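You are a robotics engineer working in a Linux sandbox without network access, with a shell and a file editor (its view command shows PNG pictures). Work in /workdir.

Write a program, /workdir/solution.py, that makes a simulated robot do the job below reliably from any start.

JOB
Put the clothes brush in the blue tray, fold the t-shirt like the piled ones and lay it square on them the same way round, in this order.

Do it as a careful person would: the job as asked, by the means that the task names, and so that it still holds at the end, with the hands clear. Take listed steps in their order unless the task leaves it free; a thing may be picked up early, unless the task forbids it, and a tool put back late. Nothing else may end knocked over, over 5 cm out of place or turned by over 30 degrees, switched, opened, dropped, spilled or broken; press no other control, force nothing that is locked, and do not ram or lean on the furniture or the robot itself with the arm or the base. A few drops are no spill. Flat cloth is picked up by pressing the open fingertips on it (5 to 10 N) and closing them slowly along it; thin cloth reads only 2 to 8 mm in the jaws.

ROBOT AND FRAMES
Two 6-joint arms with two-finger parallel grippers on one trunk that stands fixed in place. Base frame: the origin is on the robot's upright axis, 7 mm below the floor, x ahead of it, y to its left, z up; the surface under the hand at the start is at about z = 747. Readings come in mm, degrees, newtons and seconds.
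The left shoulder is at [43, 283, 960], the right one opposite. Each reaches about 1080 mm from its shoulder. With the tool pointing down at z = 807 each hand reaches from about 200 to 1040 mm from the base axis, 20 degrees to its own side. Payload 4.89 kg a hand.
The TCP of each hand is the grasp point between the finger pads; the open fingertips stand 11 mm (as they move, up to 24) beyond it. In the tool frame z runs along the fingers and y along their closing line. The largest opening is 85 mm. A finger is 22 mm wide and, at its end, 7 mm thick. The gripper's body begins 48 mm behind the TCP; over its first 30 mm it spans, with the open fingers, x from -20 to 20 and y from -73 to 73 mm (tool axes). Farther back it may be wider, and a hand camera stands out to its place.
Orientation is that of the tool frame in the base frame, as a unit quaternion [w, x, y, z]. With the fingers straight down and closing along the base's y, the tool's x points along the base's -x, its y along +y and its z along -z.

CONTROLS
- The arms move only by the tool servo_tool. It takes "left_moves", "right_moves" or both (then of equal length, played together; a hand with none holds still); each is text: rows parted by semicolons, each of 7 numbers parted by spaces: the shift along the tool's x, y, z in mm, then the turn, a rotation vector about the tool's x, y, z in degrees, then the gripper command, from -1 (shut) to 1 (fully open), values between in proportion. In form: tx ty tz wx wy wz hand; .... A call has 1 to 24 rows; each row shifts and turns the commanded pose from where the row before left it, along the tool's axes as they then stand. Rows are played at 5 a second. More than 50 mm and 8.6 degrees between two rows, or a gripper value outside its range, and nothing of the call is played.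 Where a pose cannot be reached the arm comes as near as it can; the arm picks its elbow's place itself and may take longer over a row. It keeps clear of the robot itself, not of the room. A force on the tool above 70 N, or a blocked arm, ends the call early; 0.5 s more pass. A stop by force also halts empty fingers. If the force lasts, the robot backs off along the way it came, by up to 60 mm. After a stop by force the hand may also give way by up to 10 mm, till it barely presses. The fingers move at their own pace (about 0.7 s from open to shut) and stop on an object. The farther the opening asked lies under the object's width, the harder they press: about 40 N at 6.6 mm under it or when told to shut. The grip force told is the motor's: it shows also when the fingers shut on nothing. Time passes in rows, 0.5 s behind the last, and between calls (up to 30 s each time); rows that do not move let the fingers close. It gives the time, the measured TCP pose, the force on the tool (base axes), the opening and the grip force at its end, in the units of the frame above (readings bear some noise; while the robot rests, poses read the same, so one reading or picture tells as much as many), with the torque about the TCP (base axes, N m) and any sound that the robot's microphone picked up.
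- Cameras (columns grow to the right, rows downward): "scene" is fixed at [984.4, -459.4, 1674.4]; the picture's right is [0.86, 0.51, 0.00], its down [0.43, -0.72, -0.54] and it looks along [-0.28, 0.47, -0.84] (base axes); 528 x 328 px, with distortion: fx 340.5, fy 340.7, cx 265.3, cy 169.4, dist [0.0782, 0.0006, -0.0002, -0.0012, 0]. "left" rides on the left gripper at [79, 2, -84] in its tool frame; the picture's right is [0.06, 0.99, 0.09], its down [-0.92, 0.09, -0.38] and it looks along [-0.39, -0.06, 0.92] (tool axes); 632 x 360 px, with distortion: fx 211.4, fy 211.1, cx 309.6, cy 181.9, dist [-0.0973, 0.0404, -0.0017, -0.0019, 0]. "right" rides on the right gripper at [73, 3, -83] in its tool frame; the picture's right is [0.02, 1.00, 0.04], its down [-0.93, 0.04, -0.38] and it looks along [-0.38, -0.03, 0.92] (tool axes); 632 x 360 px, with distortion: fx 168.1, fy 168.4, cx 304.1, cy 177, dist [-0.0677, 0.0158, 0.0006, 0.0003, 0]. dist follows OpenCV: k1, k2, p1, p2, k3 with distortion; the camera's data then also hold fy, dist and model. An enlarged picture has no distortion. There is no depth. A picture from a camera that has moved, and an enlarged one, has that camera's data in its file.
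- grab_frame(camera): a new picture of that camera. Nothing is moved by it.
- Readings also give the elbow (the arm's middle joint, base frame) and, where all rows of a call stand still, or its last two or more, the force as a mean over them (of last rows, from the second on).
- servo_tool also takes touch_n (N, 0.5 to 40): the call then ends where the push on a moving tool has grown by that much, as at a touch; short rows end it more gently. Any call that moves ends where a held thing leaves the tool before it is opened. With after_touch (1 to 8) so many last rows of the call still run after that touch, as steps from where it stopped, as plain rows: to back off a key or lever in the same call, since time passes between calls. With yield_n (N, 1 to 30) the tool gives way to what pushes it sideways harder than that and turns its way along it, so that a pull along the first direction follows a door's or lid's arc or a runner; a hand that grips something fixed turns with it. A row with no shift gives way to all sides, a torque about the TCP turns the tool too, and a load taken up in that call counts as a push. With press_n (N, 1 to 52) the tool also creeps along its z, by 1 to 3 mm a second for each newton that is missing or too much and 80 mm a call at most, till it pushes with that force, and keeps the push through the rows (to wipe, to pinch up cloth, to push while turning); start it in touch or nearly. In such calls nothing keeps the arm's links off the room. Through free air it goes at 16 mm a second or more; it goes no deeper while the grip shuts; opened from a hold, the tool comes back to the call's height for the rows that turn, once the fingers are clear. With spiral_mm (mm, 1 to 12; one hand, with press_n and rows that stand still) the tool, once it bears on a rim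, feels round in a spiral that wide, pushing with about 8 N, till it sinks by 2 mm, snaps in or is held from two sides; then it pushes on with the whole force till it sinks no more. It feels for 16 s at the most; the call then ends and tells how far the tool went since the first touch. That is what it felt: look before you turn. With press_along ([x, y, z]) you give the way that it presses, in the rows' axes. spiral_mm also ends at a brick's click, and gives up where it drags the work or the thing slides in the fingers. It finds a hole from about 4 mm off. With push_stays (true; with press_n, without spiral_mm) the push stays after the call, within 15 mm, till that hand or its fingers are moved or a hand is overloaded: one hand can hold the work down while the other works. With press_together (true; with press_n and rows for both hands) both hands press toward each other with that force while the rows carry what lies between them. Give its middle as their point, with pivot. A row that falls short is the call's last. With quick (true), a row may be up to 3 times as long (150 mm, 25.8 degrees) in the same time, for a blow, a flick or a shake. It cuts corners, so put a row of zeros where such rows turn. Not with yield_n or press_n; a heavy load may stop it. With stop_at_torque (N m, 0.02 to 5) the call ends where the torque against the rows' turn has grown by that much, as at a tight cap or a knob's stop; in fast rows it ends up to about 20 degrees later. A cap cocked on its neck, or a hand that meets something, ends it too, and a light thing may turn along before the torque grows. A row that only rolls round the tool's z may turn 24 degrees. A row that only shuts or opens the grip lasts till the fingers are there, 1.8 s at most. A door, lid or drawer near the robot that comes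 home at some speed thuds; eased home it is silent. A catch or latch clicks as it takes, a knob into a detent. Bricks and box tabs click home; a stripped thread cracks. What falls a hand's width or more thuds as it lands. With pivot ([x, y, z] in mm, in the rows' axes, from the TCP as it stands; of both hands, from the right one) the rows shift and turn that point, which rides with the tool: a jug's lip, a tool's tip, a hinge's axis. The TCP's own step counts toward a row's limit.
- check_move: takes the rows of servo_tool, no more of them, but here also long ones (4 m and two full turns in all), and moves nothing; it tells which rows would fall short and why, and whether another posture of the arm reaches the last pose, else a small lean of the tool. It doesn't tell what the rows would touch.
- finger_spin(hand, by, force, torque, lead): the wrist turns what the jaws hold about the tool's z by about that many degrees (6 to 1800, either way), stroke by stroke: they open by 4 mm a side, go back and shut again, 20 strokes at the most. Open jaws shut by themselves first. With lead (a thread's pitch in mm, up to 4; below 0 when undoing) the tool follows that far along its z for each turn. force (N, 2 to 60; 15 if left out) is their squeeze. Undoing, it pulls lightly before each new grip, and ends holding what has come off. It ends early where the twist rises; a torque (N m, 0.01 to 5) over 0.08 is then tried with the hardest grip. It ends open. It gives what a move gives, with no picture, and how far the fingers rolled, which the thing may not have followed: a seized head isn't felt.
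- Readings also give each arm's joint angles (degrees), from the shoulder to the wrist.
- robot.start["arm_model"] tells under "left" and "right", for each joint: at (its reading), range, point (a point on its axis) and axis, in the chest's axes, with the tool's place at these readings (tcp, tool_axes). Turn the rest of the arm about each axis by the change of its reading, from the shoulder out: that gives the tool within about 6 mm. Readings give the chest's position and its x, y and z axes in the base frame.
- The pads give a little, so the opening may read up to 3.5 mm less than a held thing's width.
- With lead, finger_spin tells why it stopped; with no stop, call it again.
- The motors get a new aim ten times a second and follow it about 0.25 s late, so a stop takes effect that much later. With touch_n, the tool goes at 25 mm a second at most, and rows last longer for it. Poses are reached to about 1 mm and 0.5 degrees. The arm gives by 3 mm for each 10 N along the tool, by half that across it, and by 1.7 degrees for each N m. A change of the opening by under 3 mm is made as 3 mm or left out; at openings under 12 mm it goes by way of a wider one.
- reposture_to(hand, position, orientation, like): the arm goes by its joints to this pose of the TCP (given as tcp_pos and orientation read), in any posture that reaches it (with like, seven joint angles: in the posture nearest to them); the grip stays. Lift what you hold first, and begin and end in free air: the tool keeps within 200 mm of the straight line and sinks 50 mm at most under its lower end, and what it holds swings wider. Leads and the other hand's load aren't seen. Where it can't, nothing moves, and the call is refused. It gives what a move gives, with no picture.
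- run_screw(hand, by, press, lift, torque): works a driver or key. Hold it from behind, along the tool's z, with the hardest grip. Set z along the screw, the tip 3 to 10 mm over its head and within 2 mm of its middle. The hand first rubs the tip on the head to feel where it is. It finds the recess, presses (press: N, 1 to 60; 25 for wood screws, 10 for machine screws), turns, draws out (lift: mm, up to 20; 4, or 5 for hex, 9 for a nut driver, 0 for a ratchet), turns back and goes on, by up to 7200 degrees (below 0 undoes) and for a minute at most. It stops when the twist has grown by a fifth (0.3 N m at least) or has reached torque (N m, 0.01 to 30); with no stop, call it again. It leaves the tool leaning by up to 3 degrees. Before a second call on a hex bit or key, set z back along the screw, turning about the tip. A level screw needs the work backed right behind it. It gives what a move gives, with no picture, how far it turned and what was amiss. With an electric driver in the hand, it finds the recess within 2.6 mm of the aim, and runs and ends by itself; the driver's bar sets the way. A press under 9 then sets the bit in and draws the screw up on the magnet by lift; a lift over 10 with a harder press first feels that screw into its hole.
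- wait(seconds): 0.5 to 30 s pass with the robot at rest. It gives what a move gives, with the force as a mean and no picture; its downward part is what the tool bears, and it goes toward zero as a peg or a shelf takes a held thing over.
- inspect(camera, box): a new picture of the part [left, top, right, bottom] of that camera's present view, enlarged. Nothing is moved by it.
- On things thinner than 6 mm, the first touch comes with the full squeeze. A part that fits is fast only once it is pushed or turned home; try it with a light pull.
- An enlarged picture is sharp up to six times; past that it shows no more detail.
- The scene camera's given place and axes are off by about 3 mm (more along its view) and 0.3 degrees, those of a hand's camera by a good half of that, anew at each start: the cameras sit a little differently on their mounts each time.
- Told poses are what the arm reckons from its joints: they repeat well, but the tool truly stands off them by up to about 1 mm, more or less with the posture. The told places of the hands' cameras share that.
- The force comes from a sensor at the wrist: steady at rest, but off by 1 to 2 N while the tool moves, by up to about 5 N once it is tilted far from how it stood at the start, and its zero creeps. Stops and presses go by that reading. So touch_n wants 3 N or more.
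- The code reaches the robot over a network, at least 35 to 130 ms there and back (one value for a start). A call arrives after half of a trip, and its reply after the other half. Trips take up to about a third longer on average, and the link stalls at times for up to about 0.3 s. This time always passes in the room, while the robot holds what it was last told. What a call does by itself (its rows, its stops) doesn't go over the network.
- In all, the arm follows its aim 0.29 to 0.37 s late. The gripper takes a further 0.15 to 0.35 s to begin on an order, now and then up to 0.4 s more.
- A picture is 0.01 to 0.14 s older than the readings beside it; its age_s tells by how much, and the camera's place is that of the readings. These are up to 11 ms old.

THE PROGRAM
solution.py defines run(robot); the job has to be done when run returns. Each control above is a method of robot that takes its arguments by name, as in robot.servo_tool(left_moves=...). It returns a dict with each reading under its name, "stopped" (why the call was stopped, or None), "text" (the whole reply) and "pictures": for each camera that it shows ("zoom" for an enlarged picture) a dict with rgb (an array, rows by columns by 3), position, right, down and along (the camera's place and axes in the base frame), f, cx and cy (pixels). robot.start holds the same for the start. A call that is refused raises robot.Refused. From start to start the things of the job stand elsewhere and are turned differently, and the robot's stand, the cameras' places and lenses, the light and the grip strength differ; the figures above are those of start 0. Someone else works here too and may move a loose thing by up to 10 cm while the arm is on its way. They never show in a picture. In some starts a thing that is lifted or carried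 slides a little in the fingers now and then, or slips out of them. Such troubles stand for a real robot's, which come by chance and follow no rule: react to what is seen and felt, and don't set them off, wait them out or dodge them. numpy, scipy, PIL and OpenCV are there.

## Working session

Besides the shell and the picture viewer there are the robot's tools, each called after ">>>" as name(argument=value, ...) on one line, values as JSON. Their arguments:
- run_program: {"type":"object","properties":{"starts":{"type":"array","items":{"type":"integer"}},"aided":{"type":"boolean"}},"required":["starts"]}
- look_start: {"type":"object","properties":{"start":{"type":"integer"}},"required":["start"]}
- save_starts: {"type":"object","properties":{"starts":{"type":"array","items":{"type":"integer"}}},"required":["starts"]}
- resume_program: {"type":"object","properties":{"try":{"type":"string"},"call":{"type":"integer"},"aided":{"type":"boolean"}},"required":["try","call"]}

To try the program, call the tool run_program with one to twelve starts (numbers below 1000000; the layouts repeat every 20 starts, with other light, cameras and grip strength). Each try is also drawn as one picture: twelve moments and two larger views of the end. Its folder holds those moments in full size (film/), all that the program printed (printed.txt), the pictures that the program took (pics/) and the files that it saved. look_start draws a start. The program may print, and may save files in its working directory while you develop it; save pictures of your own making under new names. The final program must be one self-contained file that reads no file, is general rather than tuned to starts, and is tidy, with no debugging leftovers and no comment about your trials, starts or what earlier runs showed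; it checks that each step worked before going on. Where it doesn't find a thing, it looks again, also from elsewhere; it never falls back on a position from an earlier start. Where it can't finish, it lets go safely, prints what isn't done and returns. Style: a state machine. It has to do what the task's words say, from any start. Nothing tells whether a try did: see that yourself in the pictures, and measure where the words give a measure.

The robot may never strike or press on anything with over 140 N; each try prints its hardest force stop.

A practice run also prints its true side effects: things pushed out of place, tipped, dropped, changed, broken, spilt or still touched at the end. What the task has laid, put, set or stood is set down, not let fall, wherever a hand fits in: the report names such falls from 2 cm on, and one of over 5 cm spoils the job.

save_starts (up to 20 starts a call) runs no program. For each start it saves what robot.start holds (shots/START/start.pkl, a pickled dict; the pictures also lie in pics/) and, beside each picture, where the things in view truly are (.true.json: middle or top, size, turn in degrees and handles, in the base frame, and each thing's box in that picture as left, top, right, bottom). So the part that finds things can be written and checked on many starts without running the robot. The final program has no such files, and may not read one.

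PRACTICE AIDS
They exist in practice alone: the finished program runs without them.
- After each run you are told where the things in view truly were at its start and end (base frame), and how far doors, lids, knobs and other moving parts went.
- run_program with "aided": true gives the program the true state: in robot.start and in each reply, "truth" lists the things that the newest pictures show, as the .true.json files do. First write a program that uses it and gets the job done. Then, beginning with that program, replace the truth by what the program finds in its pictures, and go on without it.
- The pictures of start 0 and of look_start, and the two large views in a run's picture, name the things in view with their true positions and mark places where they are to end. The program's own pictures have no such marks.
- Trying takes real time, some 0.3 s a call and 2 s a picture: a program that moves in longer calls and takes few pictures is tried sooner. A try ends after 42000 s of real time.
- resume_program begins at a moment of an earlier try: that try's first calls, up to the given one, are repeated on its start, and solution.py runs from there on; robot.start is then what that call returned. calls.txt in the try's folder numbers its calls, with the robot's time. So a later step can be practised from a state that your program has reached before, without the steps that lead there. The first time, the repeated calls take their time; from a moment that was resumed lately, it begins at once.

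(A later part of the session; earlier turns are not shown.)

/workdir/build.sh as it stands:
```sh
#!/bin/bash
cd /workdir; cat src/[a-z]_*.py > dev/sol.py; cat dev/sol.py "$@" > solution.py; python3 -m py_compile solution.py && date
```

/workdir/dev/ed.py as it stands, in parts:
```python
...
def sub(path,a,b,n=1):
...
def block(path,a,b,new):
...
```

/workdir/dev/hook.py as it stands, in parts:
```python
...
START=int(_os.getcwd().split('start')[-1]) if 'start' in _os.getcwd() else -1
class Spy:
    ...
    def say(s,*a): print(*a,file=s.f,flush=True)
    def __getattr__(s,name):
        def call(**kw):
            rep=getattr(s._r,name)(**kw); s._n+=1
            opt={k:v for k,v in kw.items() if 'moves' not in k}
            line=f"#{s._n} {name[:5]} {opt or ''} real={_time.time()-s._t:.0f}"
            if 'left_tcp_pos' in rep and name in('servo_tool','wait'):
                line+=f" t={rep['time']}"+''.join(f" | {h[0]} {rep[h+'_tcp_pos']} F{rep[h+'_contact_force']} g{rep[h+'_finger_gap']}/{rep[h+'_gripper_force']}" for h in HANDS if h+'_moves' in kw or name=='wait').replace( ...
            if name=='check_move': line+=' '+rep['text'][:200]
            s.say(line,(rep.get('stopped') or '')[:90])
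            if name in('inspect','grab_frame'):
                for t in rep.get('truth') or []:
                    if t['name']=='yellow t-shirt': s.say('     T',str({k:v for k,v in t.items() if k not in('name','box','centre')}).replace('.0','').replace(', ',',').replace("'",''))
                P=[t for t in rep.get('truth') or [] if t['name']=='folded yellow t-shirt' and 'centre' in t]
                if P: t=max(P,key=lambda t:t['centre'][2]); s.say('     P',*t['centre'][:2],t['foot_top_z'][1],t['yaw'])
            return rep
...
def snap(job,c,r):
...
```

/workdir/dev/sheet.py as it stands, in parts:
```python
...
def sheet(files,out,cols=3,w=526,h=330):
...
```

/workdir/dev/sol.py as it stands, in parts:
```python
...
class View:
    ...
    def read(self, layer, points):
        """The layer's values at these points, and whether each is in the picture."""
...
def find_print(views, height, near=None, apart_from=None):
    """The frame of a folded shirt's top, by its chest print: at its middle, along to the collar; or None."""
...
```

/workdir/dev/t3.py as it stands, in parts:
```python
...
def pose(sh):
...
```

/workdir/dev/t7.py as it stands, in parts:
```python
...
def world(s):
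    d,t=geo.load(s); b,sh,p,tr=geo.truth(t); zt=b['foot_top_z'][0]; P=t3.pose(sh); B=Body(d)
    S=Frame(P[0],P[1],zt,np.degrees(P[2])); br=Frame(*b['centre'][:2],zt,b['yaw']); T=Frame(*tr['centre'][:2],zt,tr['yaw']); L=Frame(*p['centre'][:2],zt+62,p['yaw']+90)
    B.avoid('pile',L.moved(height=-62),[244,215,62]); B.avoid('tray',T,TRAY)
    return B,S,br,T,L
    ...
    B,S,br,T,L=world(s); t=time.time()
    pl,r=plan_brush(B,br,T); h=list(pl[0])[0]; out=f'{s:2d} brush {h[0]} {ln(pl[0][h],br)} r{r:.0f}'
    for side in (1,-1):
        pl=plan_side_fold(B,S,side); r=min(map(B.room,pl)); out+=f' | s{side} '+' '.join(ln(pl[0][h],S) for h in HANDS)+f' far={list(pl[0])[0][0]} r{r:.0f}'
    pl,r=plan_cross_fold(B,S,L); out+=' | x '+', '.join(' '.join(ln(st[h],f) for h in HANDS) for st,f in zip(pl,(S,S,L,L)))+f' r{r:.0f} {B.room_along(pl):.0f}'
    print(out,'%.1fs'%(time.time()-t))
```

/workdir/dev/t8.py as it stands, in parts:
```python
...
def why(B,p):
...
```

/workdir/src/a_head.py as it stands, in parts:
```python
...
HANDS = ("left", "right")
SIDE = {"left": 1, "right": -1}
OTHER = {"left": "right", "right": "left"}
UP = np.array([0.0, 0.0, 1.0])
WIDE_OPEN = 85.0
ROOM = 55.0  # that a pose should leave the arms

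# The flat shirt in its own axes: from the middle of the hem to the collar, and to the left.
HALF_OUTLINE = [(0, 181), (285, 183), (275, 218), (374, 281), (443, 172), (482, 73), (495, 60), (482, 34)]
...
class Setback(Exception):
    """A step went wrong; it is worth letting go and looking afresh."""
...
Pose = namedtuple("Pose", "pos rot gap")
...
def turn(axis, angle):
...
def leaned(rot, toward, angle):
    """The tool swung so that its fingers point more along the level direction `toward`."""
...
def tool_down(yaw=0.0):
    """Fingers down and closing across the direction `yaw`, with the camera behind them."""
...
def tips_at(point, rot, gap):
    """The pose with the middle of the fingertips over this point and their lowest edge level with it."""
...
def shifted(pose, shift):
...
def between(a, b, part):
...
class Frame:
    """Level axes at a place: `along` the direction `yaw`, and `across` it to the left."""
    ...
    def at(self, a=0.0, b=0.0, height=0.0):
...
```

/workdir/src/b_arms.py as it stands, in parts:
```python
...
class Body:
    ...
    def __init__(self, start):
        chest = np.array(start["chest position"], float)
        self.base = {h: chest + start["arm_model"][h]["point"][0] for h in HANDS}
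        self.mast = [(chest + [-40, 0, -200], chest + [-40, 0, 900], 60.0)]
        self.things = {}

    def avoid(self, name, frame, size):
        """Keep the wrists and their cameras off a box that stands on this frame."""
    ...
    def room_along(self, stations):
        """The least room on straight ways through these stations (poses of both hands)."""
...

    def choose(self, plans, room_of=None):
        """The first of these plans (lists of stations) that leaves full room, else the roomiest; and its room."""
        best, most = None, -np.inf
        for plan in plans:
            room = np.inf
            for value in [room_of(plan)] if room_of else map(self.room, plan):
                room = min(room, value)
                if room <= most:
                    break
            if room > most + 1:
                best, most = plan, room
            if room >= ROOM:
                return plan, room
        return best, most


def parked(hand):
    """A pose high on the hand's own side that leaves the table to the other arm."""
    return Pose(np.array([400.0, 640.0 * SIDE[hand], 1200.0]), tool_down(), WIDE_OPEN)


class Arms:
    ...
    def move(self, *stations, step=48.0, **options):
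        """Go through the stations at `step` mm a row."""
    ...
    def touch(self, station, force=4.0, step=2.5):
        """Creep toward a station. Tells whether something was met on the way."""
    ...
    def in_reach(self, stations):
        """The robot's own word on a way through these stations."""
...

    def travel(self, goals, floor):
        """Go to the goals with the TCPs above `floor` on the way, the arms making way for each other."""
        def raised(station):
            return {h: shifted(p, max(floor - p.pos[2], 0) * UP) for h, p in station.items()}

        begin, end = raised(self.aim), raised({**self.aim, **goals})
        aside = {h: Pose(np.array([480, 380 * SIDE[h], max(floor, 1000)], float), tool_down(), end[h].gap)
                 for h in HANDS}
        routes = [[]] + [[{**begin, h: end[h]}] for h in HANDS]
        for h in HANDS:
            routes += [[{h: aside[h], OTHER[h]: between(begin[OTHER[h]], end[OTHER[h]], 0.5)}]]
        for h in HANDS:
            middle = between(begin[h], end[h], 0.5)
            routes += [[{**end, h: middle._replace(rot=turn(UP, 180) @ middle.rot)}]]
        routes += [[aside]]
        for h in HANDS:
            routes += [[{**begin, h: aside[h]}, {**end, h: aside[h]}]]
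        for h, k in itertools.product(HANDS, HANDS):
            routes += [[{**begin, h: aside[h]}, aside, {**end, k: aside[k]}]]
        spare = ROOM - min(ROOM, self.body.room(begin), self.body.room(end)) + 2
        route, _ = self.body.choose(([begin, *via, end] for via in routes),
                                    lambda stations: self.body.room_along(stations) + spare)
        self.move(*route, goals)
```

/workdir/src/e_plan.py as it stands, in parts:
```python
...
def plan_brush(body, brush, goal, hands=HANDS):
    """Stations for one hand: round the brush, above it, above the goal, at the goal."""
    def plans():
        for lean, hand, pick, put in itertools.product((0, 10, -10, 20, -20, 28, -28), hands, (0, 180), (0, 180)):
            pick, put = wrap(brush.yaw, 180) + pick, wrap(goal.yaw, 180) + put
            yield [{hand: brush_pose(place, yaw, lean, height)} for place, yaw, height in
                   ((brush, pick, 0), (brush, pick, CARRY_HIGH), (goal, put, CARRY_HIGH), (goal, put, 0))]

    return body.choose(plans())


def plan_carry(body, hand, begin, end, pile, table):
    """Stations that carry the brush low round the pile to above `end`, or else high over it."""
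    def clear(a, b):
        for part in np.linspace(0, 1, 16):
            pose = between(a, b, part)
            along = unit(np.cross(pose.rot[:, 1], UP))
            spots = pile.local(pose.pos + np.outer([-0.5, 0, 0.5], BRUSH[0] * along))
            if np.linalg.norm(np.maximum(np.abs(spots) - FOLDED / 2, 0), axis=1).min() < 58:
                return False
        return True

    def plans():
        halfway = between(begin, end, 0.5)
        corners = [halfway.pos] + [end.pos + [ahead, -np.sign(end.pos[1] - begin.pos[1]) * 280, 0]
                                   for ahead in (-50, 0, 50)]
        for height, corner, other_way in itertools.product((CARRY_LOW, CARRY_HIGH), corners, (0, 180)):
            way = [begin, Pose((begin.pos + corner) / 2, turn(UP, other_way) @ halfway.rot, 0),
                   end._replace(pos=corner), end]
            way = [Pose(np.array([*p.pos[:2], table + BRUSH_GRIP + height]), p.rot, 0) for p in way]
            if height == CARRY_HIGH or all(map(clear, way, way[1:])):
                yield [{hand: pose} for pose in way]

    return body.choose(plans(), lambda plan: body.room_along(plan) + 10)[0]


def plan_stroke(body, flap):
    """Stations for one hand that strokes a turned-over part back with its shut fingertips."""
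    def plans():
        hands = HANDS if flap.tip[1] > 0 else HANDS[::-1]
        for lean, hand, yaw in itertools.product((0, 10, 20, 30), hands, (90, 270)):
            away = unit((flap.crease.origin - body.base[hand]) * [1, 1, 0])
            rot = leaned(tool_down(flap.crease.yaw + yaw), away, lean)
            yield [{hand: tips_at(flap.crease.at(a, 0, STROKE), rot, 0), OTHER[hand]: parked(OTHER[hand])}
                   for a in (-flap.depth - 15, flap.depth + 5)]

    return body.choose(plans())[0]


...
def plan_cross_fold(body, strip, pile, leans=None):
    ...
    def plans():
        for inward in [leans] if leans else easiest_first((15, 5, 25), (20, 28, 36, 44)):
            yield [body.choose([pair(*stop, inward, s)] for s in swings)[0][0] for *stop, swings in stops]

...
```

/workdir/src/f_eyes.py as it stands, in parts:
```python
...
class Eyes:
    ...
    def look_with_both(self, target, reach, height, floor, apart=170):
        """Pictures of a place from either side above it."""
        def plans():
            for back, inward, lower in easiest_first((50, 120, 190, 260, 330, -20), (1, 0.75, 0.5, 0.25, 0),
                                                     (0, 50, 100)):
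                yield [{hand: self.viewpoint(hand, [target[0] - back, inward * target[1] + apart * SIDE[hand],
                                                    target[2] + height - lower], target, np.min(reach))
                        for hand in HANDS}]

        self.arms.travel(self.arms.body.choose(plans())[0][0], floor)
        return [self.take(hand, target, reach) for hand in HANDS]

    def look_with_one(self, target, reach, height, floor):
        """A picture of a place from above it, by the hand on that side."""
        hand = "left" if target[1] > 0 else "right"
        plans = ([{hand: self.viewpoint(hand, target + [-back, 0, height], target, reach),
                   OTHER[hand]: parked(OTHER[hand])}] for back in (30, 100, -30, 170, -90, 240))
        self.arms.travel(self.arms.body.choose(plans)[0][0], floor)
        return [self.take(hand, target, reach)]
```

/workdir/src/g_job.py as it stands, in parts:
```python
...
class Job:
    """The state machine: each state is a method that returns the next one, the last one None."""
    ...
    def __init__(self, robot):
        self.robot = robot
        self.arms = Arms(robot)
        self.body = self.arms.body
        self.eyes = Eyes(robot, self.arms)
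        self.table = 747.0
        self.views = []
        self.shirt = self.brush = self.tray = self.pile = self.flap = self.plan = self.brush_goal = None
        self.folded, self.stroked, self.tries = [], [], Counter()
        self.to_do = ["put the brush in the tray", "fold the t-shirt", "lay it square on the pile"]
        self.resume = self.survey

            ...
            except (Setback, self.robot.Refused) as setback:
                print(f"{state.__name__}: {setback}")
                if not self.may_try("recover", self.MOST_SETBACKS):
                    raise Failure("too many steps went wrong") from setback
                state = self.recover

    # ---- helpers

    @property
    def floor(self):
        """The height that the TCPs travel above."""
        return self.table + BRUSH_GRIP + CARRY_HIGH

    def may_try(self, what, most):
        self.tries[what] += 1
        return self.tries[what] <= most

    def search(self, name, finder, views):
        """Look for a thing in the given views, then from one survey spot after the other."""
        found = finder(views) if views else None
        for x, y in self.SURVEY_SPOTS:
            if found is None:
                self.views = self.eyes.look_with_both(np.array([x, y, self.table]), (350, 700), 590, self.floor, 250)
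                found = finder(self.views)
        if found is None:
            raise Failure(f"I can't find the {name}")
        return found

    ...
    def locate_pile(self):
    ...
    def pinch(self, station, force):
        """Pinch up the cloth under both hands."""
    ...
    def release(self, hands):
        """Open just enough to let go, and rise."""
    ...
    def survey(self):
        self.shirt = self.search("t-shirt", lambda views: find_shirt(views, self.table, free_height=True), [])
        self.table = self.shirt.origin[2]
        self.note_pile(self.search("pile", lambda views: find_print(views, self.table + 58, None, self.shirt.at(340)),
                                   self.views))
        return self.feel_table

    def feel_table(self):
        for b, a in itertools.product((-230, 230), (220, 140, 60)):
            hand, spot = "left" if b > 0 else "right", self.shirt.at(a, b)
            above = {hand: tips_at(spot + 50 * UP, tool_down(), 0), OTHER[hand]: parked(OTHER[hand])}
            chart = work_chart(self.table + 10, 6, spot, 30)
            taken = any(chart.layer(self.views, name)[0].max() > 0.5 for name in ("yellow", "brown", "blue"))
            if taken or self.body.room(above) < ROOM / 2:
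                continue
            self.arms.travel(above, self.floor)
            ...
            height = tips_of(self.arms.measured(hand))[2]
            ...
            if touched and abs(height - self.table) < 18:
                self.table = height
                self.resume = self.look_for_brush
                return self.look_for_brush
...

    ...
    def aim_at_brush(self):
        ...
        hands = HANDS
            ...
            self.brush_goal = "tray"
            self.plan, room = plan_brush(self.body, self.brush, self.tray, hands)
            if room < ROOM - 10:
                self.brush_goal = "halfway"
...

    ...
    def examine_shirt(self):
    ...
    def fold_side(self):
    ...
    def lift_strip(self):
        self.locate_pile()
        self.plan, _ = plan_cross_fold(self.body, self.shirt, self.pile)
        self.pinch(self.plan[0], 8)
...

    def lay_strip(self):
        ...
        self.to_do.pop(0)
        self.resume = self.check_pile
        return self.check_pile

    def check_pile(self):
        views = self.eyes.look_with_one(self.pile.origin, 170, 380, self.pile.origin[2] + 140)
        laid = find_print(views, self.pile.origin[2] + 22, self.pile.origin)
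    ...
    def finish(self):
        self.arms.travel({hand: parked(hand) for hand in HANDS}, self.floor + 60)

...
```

View /workdir/dev/sheet.png

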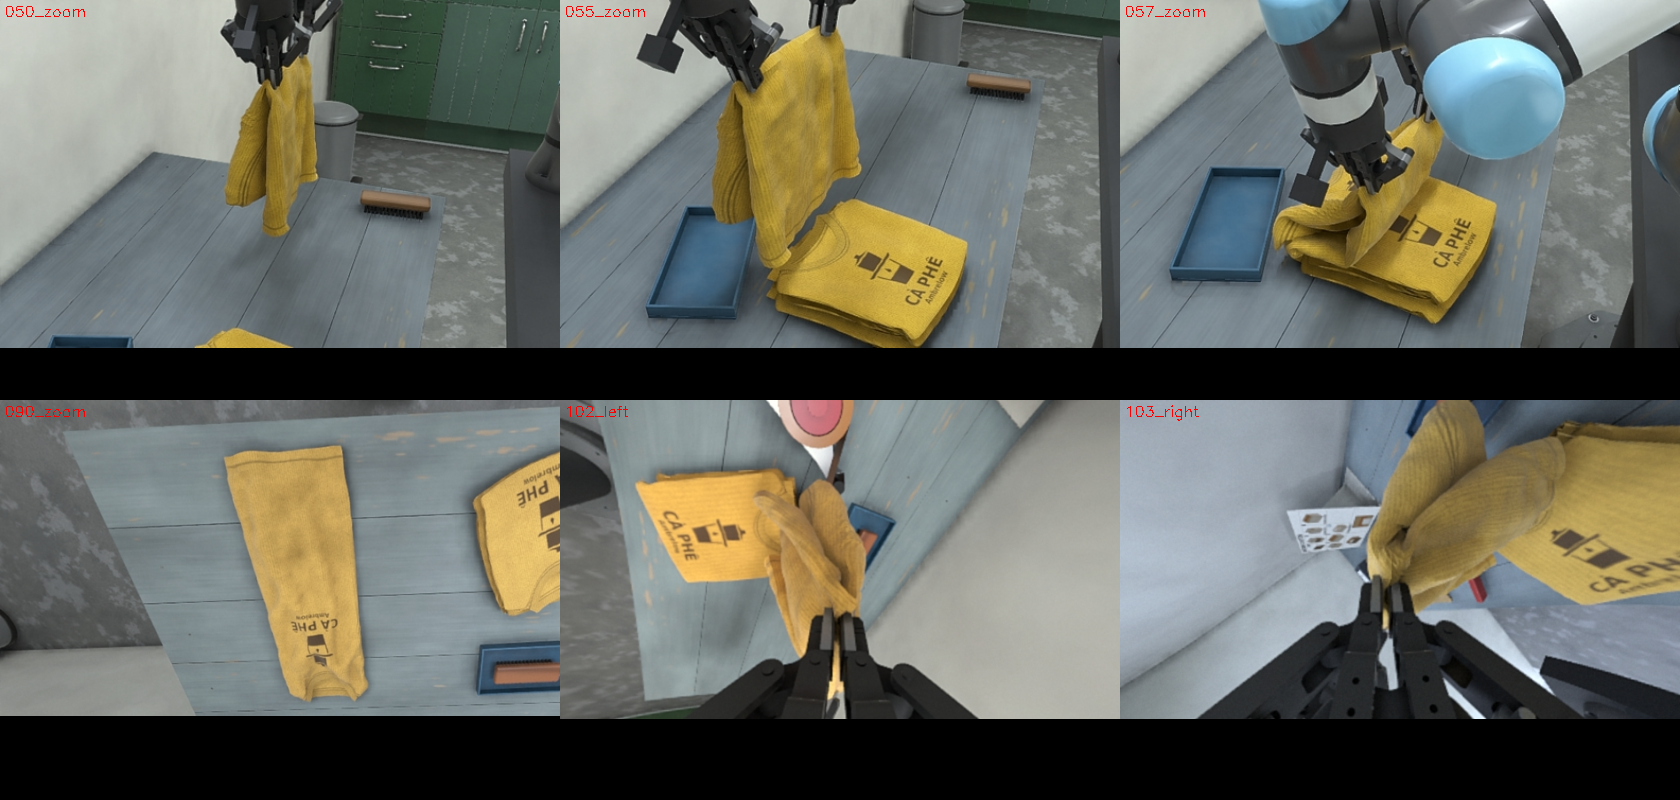

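```bash
cd /workdir/dev && python3 - <<'E'
from ed import *
import re
sub('src/b_arms.py','''        self.things = {}
''','''        self.things = {}
        self.floor = 0.0  # the height that the TCPs travel above
''')
block('src/b_arms.py','    def choose(self','def parked','''    def raised(self, station):
        return {hand: shifted(pose, max(self.floor - pose.pos[2], 0) * UP) for hand, pose in station.items()}

    def room_for(self, plan):
        """The least room at a plan's stations, and on the way down to the first and up from the last."""
        room = np.inf
        for station in (*plan, self.raised(plan[0]), self.raised(plan[-1])):
            room = min(room, self.room(station))
            if room < 0:
                break
        return room

    def ranked(self, plans, room_of=None):
        """The plans (lists of stations) that leave full room in their order, then the others, the roomiest first."""
        tight = []
        for plan in plans:
            room = (room_of or self.room_for)(plan)
            if room >= ROOM:
                yield plan
            else:
                tight.append((round(room / 2), plan))
        for _, plan in sorted(tight, key=lambda entry: -entry[0]):
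            yield plan

    def choose(self, plans, room_of=None):
        return next(self.ranked(plans, room_of))


''')
block('src/b_arms.py','    def travel(self',None,'''    def travel(self, goals):
        """Go to the goals, high enough on the way and with the arms making way for each other."""
        body = self.body
        begin, end = body.raised(self.aim), body.raised({**self.aim, **goals})
        aside = {h: Pose(np.array([480, 380 * SIDE[h], body.floor + 120]), tool_down(), end[h].gap) for h in HANDS}
        routes = [[]] + [[{**begin, h: end[h]}] for h in HANDS]
        for h in HANDS:
            routes += [[{h: aside[h], OTHER[h]: between(begin[OTHER[h]], end[OTHER[h]], 0.5)}]]
        for h in HANDS:
            middle = between(begin[h], end[h], 0.5)
            routes += [[{**end, h: middle._replace(rot=turn(UP, 180) @ middle.rot)}]]
        routes += [[aside]]
        for h in HANDS:
            routes += [[{**begin, h: aside[h]}, {**end, h: aside[h]}]]
        for h, k in itertools.product(HANDS, HANDS):
            routes += [[{**begin, h: aside[h]}, aside, {**end, k: aside[k]}]]
        spare = ROOM - min(ROOM, body.room(begin), body.room(end)) + 2
        ranked = body.ranked(([begin, *via, end] for via in routes), lambda route: body.room_along(route) + spare)
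        for route in itertools.islice(ranked, 6):
            if self.in_reach([*route, {**end, **goals}]):
                return self.move(*route, goals)
        raise Setback("the arms have no free way there")


''')
s=open('src/f_eyes.py').read().replace(', floor','').replace('choose(plans())[0][0]','choose(plans())[0]').replace('choose(plans)[0][0]','choose(plans)[0]'); open('src/f_eyes.py','w').write(s)
s=open('src/e_plan.py').read().replace('body.choose(plans())[0]','body.choose(plans())').replace('+ 10)[0]','+ 10)').replace('for s in swings)[0][0]','for s in swings)[0]'); open('src/e_plan.py','w').write(s)
block('src/g_job.py','    @property\n    def floor','    def may_try','''    def note_table(self, height):
        self.table, self.body.floor = height, height + TRAVEL_HEIGHT

''')
s=open('src/g_job.py').read().replace(', self.floor + 60','').replace(', self.floor','').replace(', self.pile.origin[2] + 140','')
s=s.replace("        self.table = 747.0\n","        self.note_table(747.0)\n").replace("self.table = self.shirt.origin[2]","self.note_table(self.shirt.origin[2])").replace("                self.table = height\n","                self.note_table(height)\n")
s=s.replace("self.plan, room = plan_brush","self.plan = plan_brush").replace("if room < ROOM - 10:","if self.body.room_for(self.plan) < ROOM - 10:").replace("self.plan, _ = plan_cross","self.plan = plan_cross")
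s=s.replace("        self.resume = self.check_pile\n","        self.body.floor += 50\n        self.resume = self.check_pile\n")
open('src/g_job.py','w').write(s)
sub('src/a_head.py','ROOM = 55.0  # that a pose should leave the arms\n','ROOM = 55.0  # that a pose should leave the arms\nTRAVEL_HEIGHT = 120.0  # of the TCPs above the table\n')
sub('dev/hook.py',".replace('.0','')",".replace('.0,',',').replace('.0]',']')")
sub('dev/hook.py',"if name=='check_move': line+=' '+rep['text'][:200]","if name=='check_move':\n                if 'short' not in rep['text']: return rep\n                line+=' '+rep['text'][:200]\n            else: line+=''.join(' '+l for l in rep['text'].splitlines() if 'out of reach' in l or 'sound' in l or 'hear' in l)")
E
cat > e7.py <<'E'
HEM_PINCH,SHOULDER_PINCH=(25,100),(445,104)
VAR=START//20-5
def run(robot):
    robot=Spy(robot); j=Job(robot); j.survey(); j.feel_table(); A=j.arms
    j.examine_shirt(); j.fold_side(); j.examine_shirt(); j.fold_side(); j.examine_shirt(); j.locate_pile()
    S=j.shirt; P=Frame(481,343,j.table+62,-9)
    def pair(f,a,b,h,g,sw=0):
        return {hand:tips_at(f.at(a,SIDE[hand]*b,h),leaned(leaned(tool_down(f.yaw-90*SIDE[hand]),-SIDE[hand]*f.across,l),f.along,sw),g) for hand,l in zip(HANDS,(15,20))}
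    def see(tag,c,r=260): robot.say('@@',tag); snap(j,c,r)
    see('strip',S.at(250))
    if VAR<4:
        b=(82,82,95,68)[VAR]
        j.pinch(pair(S,240,b,8,40),8); see('pinched',S.at(250))
        fw=0 if VAR==0 else 1
        A.move(pair(S,240+fw*90,b,130,0),step=25); see('half',S.at(300,0,60))
        A.move(pair(S,240+fw*200,b,250,0),pair(S,240+fw*200,b,335,0),step=25); see('hang',S.at(240+fw*200,0,200))
        A.move(pair(P,75,b,275,0),step=30); see('over',P.at(75,0,130),200)
        A.move(pair(P,75,b,232,0),pair(P,-114,b,30,0,10),step=20)
        A.touch(pair(P,-114,b,5,0,10),4,4)
    else:
        b=82; h=(45,70,45,70)[VAR-4]
        j.pinch(pair(S,240,b,8,40),8)
        A.move(pair(S,330,b,120,0),step=25); see('half',S.at(300,0,60))
        A.move(pair(S,220,b,h,0),pair(S,100,b,h,0),step=25); see('roll',S.at(220,0,30),220)
        A.move(pair(S,-20,b,h,0),pair(S,-70,b,22,0),step=25); see('rolled',S.at(60,0,30),200)
        j.release(HANDS)
        V=j.eyes.look_with_one(S.at(50),170,380); K=find_print(V,j.table+20,S.at(50)); K=Frame(*K.origin[:2],j.table,K.yaw); see('packet',K.origin,170)
        a,g=((65,40),(65,40),(80,60),(80,60))[VAR-4]
        j.pinch(pair(K,a,80,14,g),10); see('pinched',K.origin,170)
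        A.move(pair(K,a,80,300,0),step=30); see('hang',K.at(a,0,180),200)
        A.move(pair(P,-110,80,240,0),step=30)
        A.move(pair(P,-110,80,195,0),pair(P,a-12,80,35,0),step=20)
        A.touch(pair(P,a-12,80,5,0),4,4)
    j.release(HANDS); j.body.floor+=50; j.check_pile(); j.finish(); see('end',P.origin,170)
E
cd ..; ./build.sh dev/hook.py dev/e7.py; cd dev; sed -i 's/pl,r=plan_brush(B,br,T);/pl=plan_brush(B,br,T); r=B.room_for(pl);/; s/r=min(map(B.room,pl))/r=B.room_for(pl)/; s/pl,r=plan_cross_fold(B,S,L);/pl=plan_cross_fold(B,S,L); r=B.room_for(pl);/; s/B=Body(d)/B=Body(d); B.floor=zt+120/' t7.py; python3 t7.py | sed 's/[-0-9]*\/[-0-9]*,\? //g; s/far=//g' | paste - -; python3 - <<'E'
from t7 import *
B,S,br,T,P=world(14)
def pair(f,a,b,h,g,sw=0):
    return {hand:tips_at(f.at(a,SIDE[hand]*b,h),leaned(leaned(tool_down(f.yaw-90*SIDE[hand]),-SIDE[hand]*f.across,l),f.along,sw),g) for hand,l in zip(HANDS,(15,20))}
print([round(B.room_for([p])) for p in (pair(S,240,68,8,40),pair(S,440,68,335,0),pair(P,75,68,275,0),pair(P,75,95,275,0),pair(P,-114,68,30,0,10),pair(P,-114,95,30,0,10),pair(S,-70,82,22,0),pair(S,120,80,300,0),pair(P,-110,80,240,0),pair(P,-110,80,195,0),pair(P,53,80,35,0))])
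E
```

```text
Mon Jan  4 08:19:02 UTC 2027
 0 brush l r41 | s1 r r61 | s-1 r r61 | x r84 84 0.9s	 1 brush l r90 | s1 l r89 | s-1 r r67 | x r62 64 0.1s
 2 brush l r89 | s1 l r58 | s-1 r r63 | x r70 70 0.1s	 3 brush l r51 | s1 l r69 | s-1 r r63 | x r55 55 0.2s
 4 brush l r71 | s1 l r65 | s-1 r r67 | x r58 58 0.1s	 5 brush l r90 | s1 l r82 | s-1 r r76 | x r17 19 0.6s
 6 brush l r61 | s1 l r78 | s-1 r r59 | x r67 67 0.1s	 7 brush l r90 | s1 l r63 | s-1 r r64 | x r58 58 0.1s
 8 brush l r77 | s1 l r83 | s-1 r r65 | x r81 81 0.1s	 9 brush l r90 | s1 l r83 | s-1 r r80 | x r62 62 0.1s
10 brush l r90 | s1 l r72 | s-1 r r68 | x r36 38 0.7s	11 brush l r90 | s1 l r74 | s-1 r r57 | x r61 63 0.1s
12 brush l r61 | s1 l r65 | s-1 r r65 | x r81 81 0.2s	13 brush l r90 | s1 l r59 | s-1 r r92 | x r55 56 0.1s
14 brush l r90 | s1 l r79 | s-1 r r61 | x r71 71 0.1s	15 brush l r76 | s1 l r70 | s-1 r r66 | x r84 85 0.2s
16 brush l r90 | s1 l r64 | s-1 r r64 | x r57 57 0.1s	17 brush l r58 | s1 l r71 | s-1 r r67 | x r79 79 0.2s
18 brush r r60 | s1 l r56 | s-1 r r64 | x r84 85 0.3s	19 brush l r-5 | s1 r r69 | s-1 r r58 | x r73 73 0.7s
[72, 57, 74, 108, 69, 67, 13, 98, 98, 98, 98]
```

```bash
cd /workdir/dev && python3 - <<'E'
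from t8 import *
def pair(f,a,b,h,g,sw=0,ls=(15,20)):
    return {hand:tips_at(f.at(a,SIDE[hand]*b,h),leaned(leaned(tool_down(f.yaw-90*SIDE[hand]),-SIDE[hand]*f.across,l),f.along,sw),g) for hand,l in zip(HANDS,ls)}
for s in (14,7):
  B,S,br,T,P=world(s)
  for sw in (15,0,-15,-30): print(s,sw,why(B,pair(S,-70,82,22,0,sw)),'|',why(B,B.raised(pair(S,-70,82,22,0,sw))))
E
```

```text
14 15 x 102 (8, 8) own 97 -32 | x 102 (8, 8) own 105 -7
14 0 x 102 (8, 8) own 119 13 | x 102 (8, 8) own 133 44
14 -15 x 102 (8, 8) own 151 66 | x 102 (8, 8) own 160 94
14 -30 x 102 (8, 8) own 163 118 | x 102 (8, 8) own 172 141
7 15 x 102 (8, 8) own 64 -52 | x 102 (8, 8) own 77 -19
7 0 x 102 (8, 8) own 77 -24 | x 102 (8, 8) own 97 19
7 -15 x 102 (8, 8) own 102 22 | x 102 (8, 8) own 124 62
7 -30 x 102 (8, 8) own 135 72 | x 102 (8, 8) own 144 103
```

```bash
cd /workdir && sed -i 's/pair(S,-20,b,h,0),pair(S,-70,b,22,0)/pair(S,-20,b,h,0,-8),pair(S,-70,b,22,0,-12)/' dev/e7.py && ./build.sh dev/hook.py dev/e7.py
```

```text
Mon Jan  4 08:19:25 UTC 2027
```

>>> run_program(starts=[114,134,154,174,194,254], aided=true)

```text
start 114: the program ran to its end; ended at 101 s after 61 calls; force stops 0; side effects: none; picture: runs/014_start114/film.png
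truly, at the start (base frame, mm): clothes brush middle [380.0, -300.0, 748.0], turned 4.0 degrees; blue tray top [725.0, 375.0, 735.0], turned -73.0 degrees; yellow t-shirt middle [579.0, -59.0, 732.0], its own corners (two of the hem, then the upper outer ends) [[322.0, 127.0, 732.0], [316.0, -237.0, 733.0], [701.0, -336.0, 733.0], [711.0, 213.0, 733.0]], the middle of its top edge [803.0, -63.0, 732.0], 100% lying open; folded yellow t-shirt middle [481.0, 343.0, 782.0], turned -99.0 degrees; folded yellow t-shirt middle [482.0, 330.0, 761.0], turned -98.0 degrees; folded yellow t-shirt middle [488.0, 333.0, 740.0], turned -101.0 degrees; blue tray middle [725.0, 375.0, 742.0], turned -73.0 degrees
truly, at the end (base frame, mm): clothes brush middle [380.0, -300.0, 748.0], turned 4.0 degrees; blue tray top [725.0, 375.0, 735.0], turned -73.0 degrees; yellow t-shirt middle [452.0, 357.0, 803.0], its own corners (two of the hem, then the upper outer ends) [[546.0, 449.0, 743.0], [510.0, 235.0, 793.0], [499.0, 329.0, 799.0], [544.0, 393.0, 793.0]], the middle of its top edge [571.0, 325.0, 794.0], 30% lying open
truly, parts that move: brown carton right bottom flap turns from 90 (shut) to 0 (open) degrees: -0 at the start, -0 to -0 on the way, -0 at the end
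laid (482 348 777 -9.1) (474 345 756 -8.4)

start 134: the program ran to its end; ended at 103 s after 61 calls; force stops 0; side effects: none; picture: runs/014_start134/film.png
truly, at the start (base frame, mm): clothes brush middle [380.0, -300.0, 748.0], turned 4.0 degrees; blue tray top [725.0, 375.0, 735.0], turned -73.0 degrees; yellow t-shirt middle [579.0, -59.0, 732.0], its own corners (two of the hem, then the upper outer ends) [[322.0, 127.0, 732.0], [316.0, -237.0, 733.0], [701.0, -336.0, 733.0], [711.0, 213.0, 733.0]], the middle of its top edge [803.0, -63.0, 732.0], 100% lying open; folded yellow t-shirt middle [481.0, 343.0, 782.0], turned -99.0 degrees; folded yellow t-shirt middle [482.0, 330.0, 761.0], turned -98.0 degrees; folded yellow t-shirt middle [488.0, 333.0, 740.0], turned -101.0 degrees; blue tray middle [725.0, 375.0, 742.0], turned -73.0 degrees
truly, at the end (base frame, mm): clothes brush middle [380.0, -300.0, 748.0], turned 4.0 degrees; blue tray top [725.0, 375.0, 735.0], turned -73.0 degrees; yellow t-shirt middle [456.0, 344.0, 806.0], its own corners (two of the hem, then the upper outer ends) [[565.0, 423.0, 795.0], [531.0, 264.0, 796.0], [518.0, 359.0, 800.0], [512.0, 311.0, 817.0]], the middle of its top edge [580.0, 324.0, 794.0], 30% lying open
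truly, parts that move: brown carton right bottom flap turns from 90 (shut) to 0 (open) degrees: -0 at the start, -0 to -0 on the way, -0 at the end
laid (485 349 776 -8.8) (484 338 800 -8.0)

start 154: the program ran to its end; ended at 104 s after 61 calls; force stops 0; side effects: none; picture: runs/014_start154/film.png
truly, at the start (base frame, mm): clothes brush middle [380.0, -300.0, 748.0], turned 4.0 degrees; blue tray top [725.0, 375.0, 735.0], turned -73.0 degrees; yellow t-shirt middle [579.0, -59.0, 732.0], its own corners (two of the hem, then the upper outer ends) [[322.0, 127.0, 732.0], [316.0, -237.0, 733.0], [701.0, -336.0, 733.0], [711.0, 213.0, 733.0]], the middle of its top edge [803.0, -63.0, 732.0], 100% lying open; folded yellow t-shirt middle [481.0, 343.0, 782.0], turned -99.0 degrees; folded yellow t-shirt middle [482.0, 330.0, 761.0], turned -98.0 degrees; folded yellow t-shirt middle [488.0, 333.0, 740.0], turned -101.0 degrees; blue tray middle [725.0, 375.0, 742.0], turned -73.0 degrees
truly, at the end (base frame, mm): clothes brush middle [380.0, -300.0, 748.0], turned 4.0 degrees; blue tray top [725.0, 375.0, 735.0], turned -73.0 degrees; yellow t-shirt middle [452.0, 348.0, 804.0], its own corners (two of the hem, then the upper outer ends) [[550.0, 397.0, 799.0], [525.0, 262.0, 801.0], [492.0, 343.0, 797.0], [504.0, 339.0, 798.0]], the middle of its top edge [585.0, 321.0, 794.0], 33% lying open
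truly, parts that move: brown carton right bottom flap turns from 90 (shut) to 0 (open) degrees: -0 at the start, -0 to -0 on the way, -0 at the end; brown carton right wall turns from 90 (shut) to 0 (open) degrees: 2 at the start, 2 to 2 on the way, 2 at the end
laid (483 349 777 -8.7) (486 343 790 -11.3)

start 174: the program ran to its end; ended at 104 s after 61 calls; force stops 0; side effects: none; picture: runs/014_start174/film.png
truly, at the start (base frame, mm): clothes brush middle [380.0, -300.0, 748.0], turned 4.0 degrees; blue tray top [725.0, 375.0, 735.0], turned -73.0 degrees; yellow t-shirt middle [579.0, -59.0, 732.0], its own corners (two of the hem, then the upper outer ends) [[322.0, 127.0, 732.0], [316.0, -237.0, 733.0], [701.0, -336.0, 733.0], [711.0, 213.0, 733.0]], the middle of its top edge [803.0, -63.0, 732.0], 100% lying open; folded yellow t-shirt middle [481.0, 343.0, 782.0], turned -99.0 degrees; folded yellow t-shirt middle [482.0, 330.0, 761.0], turned -98.0 degrees; folded yellow t-shirt middle [488.0, 333.0, 740.0], turned -101.0 degrees; blue tray middle [725.0, 375.0, 742.0], turned -73.0 degrees
truly, at the end (base frame, mm): clothes brush middle [380.0, -300.0, 748.0], turned 4.0 degrees; blue tray top [725.0, 375.0, 735.0], turned -73.0 degrees; yellow t-shirt middle [454.0, 349.0, 803.0], its own corners (two of the hem, then the upper outer ends) [[571.0, 441.0, 798.0], [533.0, 263.0, 797.0], [506.0, 359.0, 798.0], [503.0, 322.0, 803.0]], the middle of its top edge [582.0, 333.0, 794.0], 31% lying open
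laid (482 348 780 -8.8) (482 343 796 -6.5)

start 194: the program ran to its end; ended at 131 s after 74 calls; force stops 0; side effects: none; picture: runs/014_start194/film.png
truly, at the start (base frame, mm): clothes brush middle [380.0, -300.0, 748.0], turned 4.0 degrees; blue tray top [725.0, 375.0, 735.0], turned -73.0 degrees; yellow t-shirt middle [579.0, -59.0, 732.0], its own corners (two of the hem, then the upper outer ends) [[322.0, 127.0, 732.0], [316.0, -237.0, 733.0], [701.0, -336.0, 733.0], [711.0, 213.0, 733.0]], the middle of its top edge [803.0, -63.0, 732.0], 100% lying open; folded yellow t-shirt middle [481.0, 343.0, 782.0], turned -99.0 degrees; folded yellow t-shirt middle [482.0, 330.0, 761.0], turned -98.0 degrees; blue tray middle [725.0, 375.0, 742.0], turned -73.0 degrees; folded yellow t-shirt middle [488.0, 333.0, 740.0], turned -101.0 degrees
truly, at the end (base frame, mm): clothes brush middle [380.0, -300.0, 748.0], turned 4.0 degrees; blue tray top [725.0, 375.0, 735.0], turned -73.0 degrees; yellow t-shirt middle [385.0, 356.0, 750.0], its own corners (two of the hem, then the upper outer ends) [[301.0, 413.0, 585.0], [295.0, 270.0, 560.0], [460.0, 323.0, 794.0], [462.0, 456.0, 742.0]], the middle of its top edge [558.0, 327.0, 794.0], 40% lying open
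laid (484 348 779 -8.7) (476 345 796 -7.8)

start 254: the program ran to its end; ended at 127 s after 74 calls; force stops 0; side effects: none; picture: runs/014_start254/film.png
truly, at the start (base frame, mm): clothes brush middle [380.0, -300.0, 748.0], turned 4.0 degrees; blue tray top [725.0, 375.0, 735.0], turned -73.0 degrees; yellow t-shirt middle [579.0, -59.0, 732.0], its own corners (two of the hem, then the upper outer ends) [[322.0, 127.0, 732.0], [316.0, -237.0, 733.0], [701.0, -336.0, 733.0], [711.0, 213.0, 733.0]], the middle of its top edge [803.0, -63.0, 732.0], 100% lying open; blue tray middle [725.0, 375.0, 742.0], turned -73.0 degrees; folded yellow t-shirt middle [481.0, 343.0, 782.0], turned -99.0 degrees; folded yellow t-shirt middle [482.0, 330.0, 761.0], turned -98.0 degrees; folded yellow t-shirt middle [488.0, 333.0, 740.0], turned -101.0 degrees
truly, at the end (base frame, mm): clothes brush middle [380.0, -300.0, 748.0], turned 4.0 degrees; blue tray top [725.0, 375.0, 735.0], turned -73.0 degrees; yellow t-shirt middle [397.0, 354.0, 759.0], its own corners (two of the hem, then the upper outer ends) [[297.0, 438.0, 591.0], [301.0, 270.0, 588.0], [506.0, 299.0, 793.0], [429.0, 387.0, 793.0]], the middle of its top edge [586.0, 329.0, 794.0], 41% lying open
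laid (485 348 776 -9.0) (493 342 777 -5.7)
```

```bash
cd /workdir && cat > dev/trk.py <<'E'
import sys,glob,re,ast,numpy as np
for d in [d for a in sys.argv[1:] for d in sorted(glob.glob(f'/workdir/runs/{a}*'),key=lambda d:int(d.split('start')[-1]))]:
    tag=None; out=[]
    for l in open(d+'/log.txt'):
        if l.startswith('@@'): tag=l.split()[1]
        if l.startswith('     T') and tag:
            t=ast.literal_eval(re.sub(r'([a-z_]+):',r'"\1":',l[7:])); o=np.array(t['own_corners']); n=np.array(t['neck'])
            out.append('%s h%d x%d d%d'%(tag,o[0,1]-o[1,1],o[2,1]-o[3,1],np.linalg.norm((o[2:]-n)[:,[0,2]],axis=1).mean())); tag=None
    print(d.split('start')[-1],' | '.join(out))
E
python3 dev/trk.py 014; python3 dev/ev.py 014
```

```text
114 strip h77 x113 d90 | pinched h85 x113 d89 | half h82 x110 d98 | hang h225 x-62 d46 | over h220 x-59 d43 | end h214 x-64 d49
134 strip h81 x115 d92 | pinched h90 x114 d92 | half h87 x110 d99 | hang h153 x56 d71 | over h156 x55 d70 | end h159 x48 d67
154 strip h71 x95 d94 | pinched h85 x94 d92 | half h84 x91 d99 | hang h123 x18 d70 | over h131 x18 d68 | end h135 x4 d87
174 strip h90 x101 d97 | pinched h103 x102 d94 | half h100 x100 d99 | hang h168 x46 d77 | over h167 x51 d74 | end h178 x37 d77
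194 strip h72 x77 d102 | half h79 x79 d105 | roll h69 x78 d103 | rolled h71 x78 d102 | packet h68 x78 d102 | pinched h69 x78 d90 | hang h63 x-162 d111 | end h143 x-133 d103
254 strip h80 x112 d95 | half h104 x103 d105 | roll h105 x101 d97 | rolled h100 x100 d91 | packet h100 x99 d91 | pinched h100 x100 d61 | hang h98 x-34 d107 | end h168 x-88 d118
114 cor (-130 -99 25) (69 -109 32) (66 128 -22) (-127 97 3) hem (48 115 -49) (46 -102 1) slv (20 -11 7) (54 59 1) neck (92 -4 2) top 42
134 cor (-133 -97 12) (91 -114 6) (78 116 9) (-131 92 9) hem (70 92 3) (62 -70 4) slv (34 22 8) (36 -27 25) neck (101 -3 2) top 39
154 cor (-140 -95 7) (79 -117 -2) (103 100 2) (-128 107 2) hem (60 64 7) (56 -73 9) slv (11 2 5) (23 0 6) neck (106 -5 2) top 36
174 cor (-130 -100 5) (91 -108 4) (78 126 7) (-135 96 7) hem (74 111 6) (64 -71 5) slv (22 20 6) (25 -17 11) neck (101 6 2) top 35
194 cor (-211 -113 -224) (79 -101 8) (51 116 1) (-229 100 -203) hem (-189 41 -207) (-172 -101 -232) slv (-18 -23 2) (-36 109 -50) neck (79 -4 2) top 23
254 cor (-217 -119 -200) (101 -100 19) (87 106 3) (-247 91 -187) hem (-197 65 -201) (-166 -100 -204) slv (32 -40 1) (-58 35 1) neck (106 3 2) top 29
```

View /workdir/dev/sheet.png

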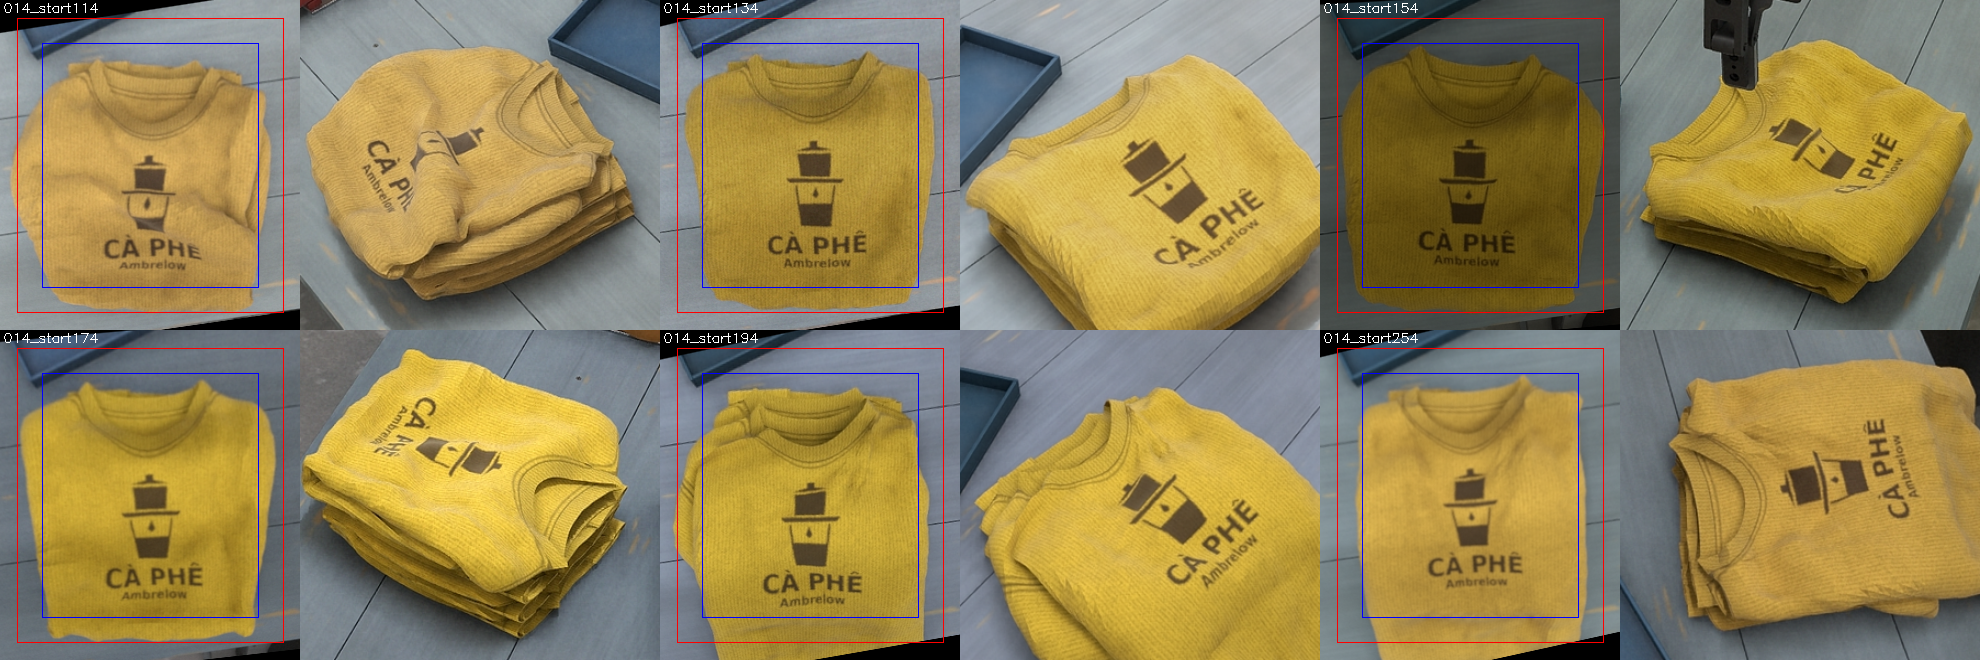

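```bash
cd /workdir && for s in 194 254; do sed -n '/@@ half/,$p' runs/014_start$s/log.txt | grep  '@@\|  T \|press' | sed 's/.*own_corners/ own/; s/lies_open.*neck/n/' | cut -c1-190 | head -14; done; grep 'press\|touch' runs/014_start1[1357]4/log.txt | grep -v "4.0}" | cut -d' ' -f4- | sed 's/real.*| l//; s/\[[-0-9.,]*\] F/F/g' | cut -c1-80 | paste - - - - | cut -c1-330; python3 - <<'E'
import sys,glob; sys.path.insert(0,'dev'); import sheet
a=sorted(glob.glob('runs/014_start194/pics/*.png')); b=sorted(glob.glob('runs/014_start254/pics/*.png'))
sheet.sheet(a[-9:-5]+a[-4:-2]+[b[-6],b[-4]],'dev/sheet.png',cols=4,w=480,h=340)
E
```

```text
@@ half
 own: [[484,-33,732],[481,-112,732],[687,-16,731],[679,-95,742]],n: [788,-68,732]}
@@ roll
 own: [[388,-46,732],[394,-115,732],[540,-14,731],[528,-92,735]],n: [637,-67,732]}
@@ rolled
 own: [[285,-42,672],[279,-113,682],[368,-10,731],[357,-88,735]],n: [465,-61,732]}
 own: [[287,-45,672],[283,-113,680],[366,-10,731],[355,-88,735]],n: [463,-61,732]}
@@ packet
 own: [[287,-45,672],[283,-113,680],[366,-10,731],[355,-88,735]],n: [463,-61,732]}
#60 servo {'press_n': 10} real=933 t=106.6 | l [423.8,22.0,759.4] F[1.0,2.1,11.3] g2.9/6.0 | r [423.1,-146.1,759.1] F[0.3,-0.6,9.7] g4.3/44.9 
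@@ pinched
 own: [[287,-44,672],[281,-113,680],[374,-10,731],[363,-88,735]],n: [459,-61,735]}
@@ hang
 own: [[290,-42,660],[292,-105,657],[484,-77,923],[414,85,869]],n: [449,-66,1002]}
@@ half
 own: [[484,-13,732],[483,-117,732],[687,-17,732],[692,-120,737]],n: [795,-67,732]}
@@ roll
 own: [[368,-9,732],[367,-114,732],[533,-17,731],[527,-118,736]],n: [627,-62,732]}
@@ rolled
 own: [[274,-9,692],[280,-109,695],[378,-15,731],[367,-115,739]],n: [464,-61,732]}
 own: [[277,-9,690],[281,-109,695],[378,-15,731],[367,-114,738]],n: [464,-61,732]}
@@ packet
 own: [[277,-9,690],[281,-109,695],[378,-15,731],[367,-114,738]],n: [464,-61,732]}
#60 servo {'press_n': 10} real=775 t=102.5 | l [438.2,22.0,758.7] F[-0.2,-0.2,8.9] g3.7/30.1 | r [435.4,-143.5,759.5] F[1.7,0.1,10.2] g4.8/19.5 
@@ pinched
 own: [[274,-9,691],[278,-109,696],[397,-15,731],[391,-115,735]],n: [455,-60,732]}
@@ hang
 own: [[282,-11,686],[280,-109,696],[480,-48,970],[435,-14,878]],n: [449,-58,1027]}
7}  F[0.7,-0.8,6.7] g5.6/3.3 | r F[0.6,0.5,7.3] g4.8/3.6 	7}  F[-0.6,-1.4,7.6] g5.2/4.2 | r F[0.4,0.3,7.0] g5.2/3.1 	8}  F[-0.5,-1.4,8.8] g4.4/24.2 | r F[1.9,0.0,7.1] g4.4/23.6 	4}  F[1.0,0.3,2.1] g4.4/23.4 | r F[-0.4,0.8,2.0] g4.4/24.2 stopped in row 7 (rig
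7}  F[0.7,0.1,6.6] g3.2/43.9 | r F[-0.1,0.2,6.1] g4.4/5.9 	7}  F[-1.4,0.5,6.9] g3.9/8.9 | r F[0.3,-1.0,7.0] g4.4/9.0 	8}  F[-1.1,-0.6,7.8] g4.4/43.7 | r F[-1.0,1.3,8.8] g4.4/43.6 	4}  F[-0.7,-1.8,2.8] g3.9/43.8 | r F[0.1,1.3,0.0] g4.4/43.5 stopped in row 7 (le
7}  F[-0.1,1.3,7.3] g4.4/5.1 | r F[-1.0,-0.3,7.4] g4.4/7.6 	7}  F[-0.2,1.6,6.9] g4.7/8.6 | r F[1.7,-1.2,6.8] g5.2/5.4 	8}  F[-1.6,0.1,8.8] g5.2/31.6 | r F[0.4,-0.4,7.3] g5.7/21.4 	4}  F[-0.6,-0.1,3.8] g5.2/31.6 | r F[0.2,-0.2,3.1] g5.2/19.5 
7}  F[-0.6,1.2,7.3] g3.5/35.7 | r F[0.3,0.6,6.2] g4.0/12.8 	7}  F[-1.4,0.9,8.2] g4.8/4.6 | r F[1.4,-0.2,7.3] g4.5/9.4 	8}  F[0.9,-0.5,6.6] g6.8/21.0 | r F[-2.1,-0.8,8.5] g6.0/23.6 	4}  F[-0.2,-0.9,0.3] g6.5/20.5 | r F[-2.7,1.2,2.6] g5.5/22.4 stopped in row 7 (r
```

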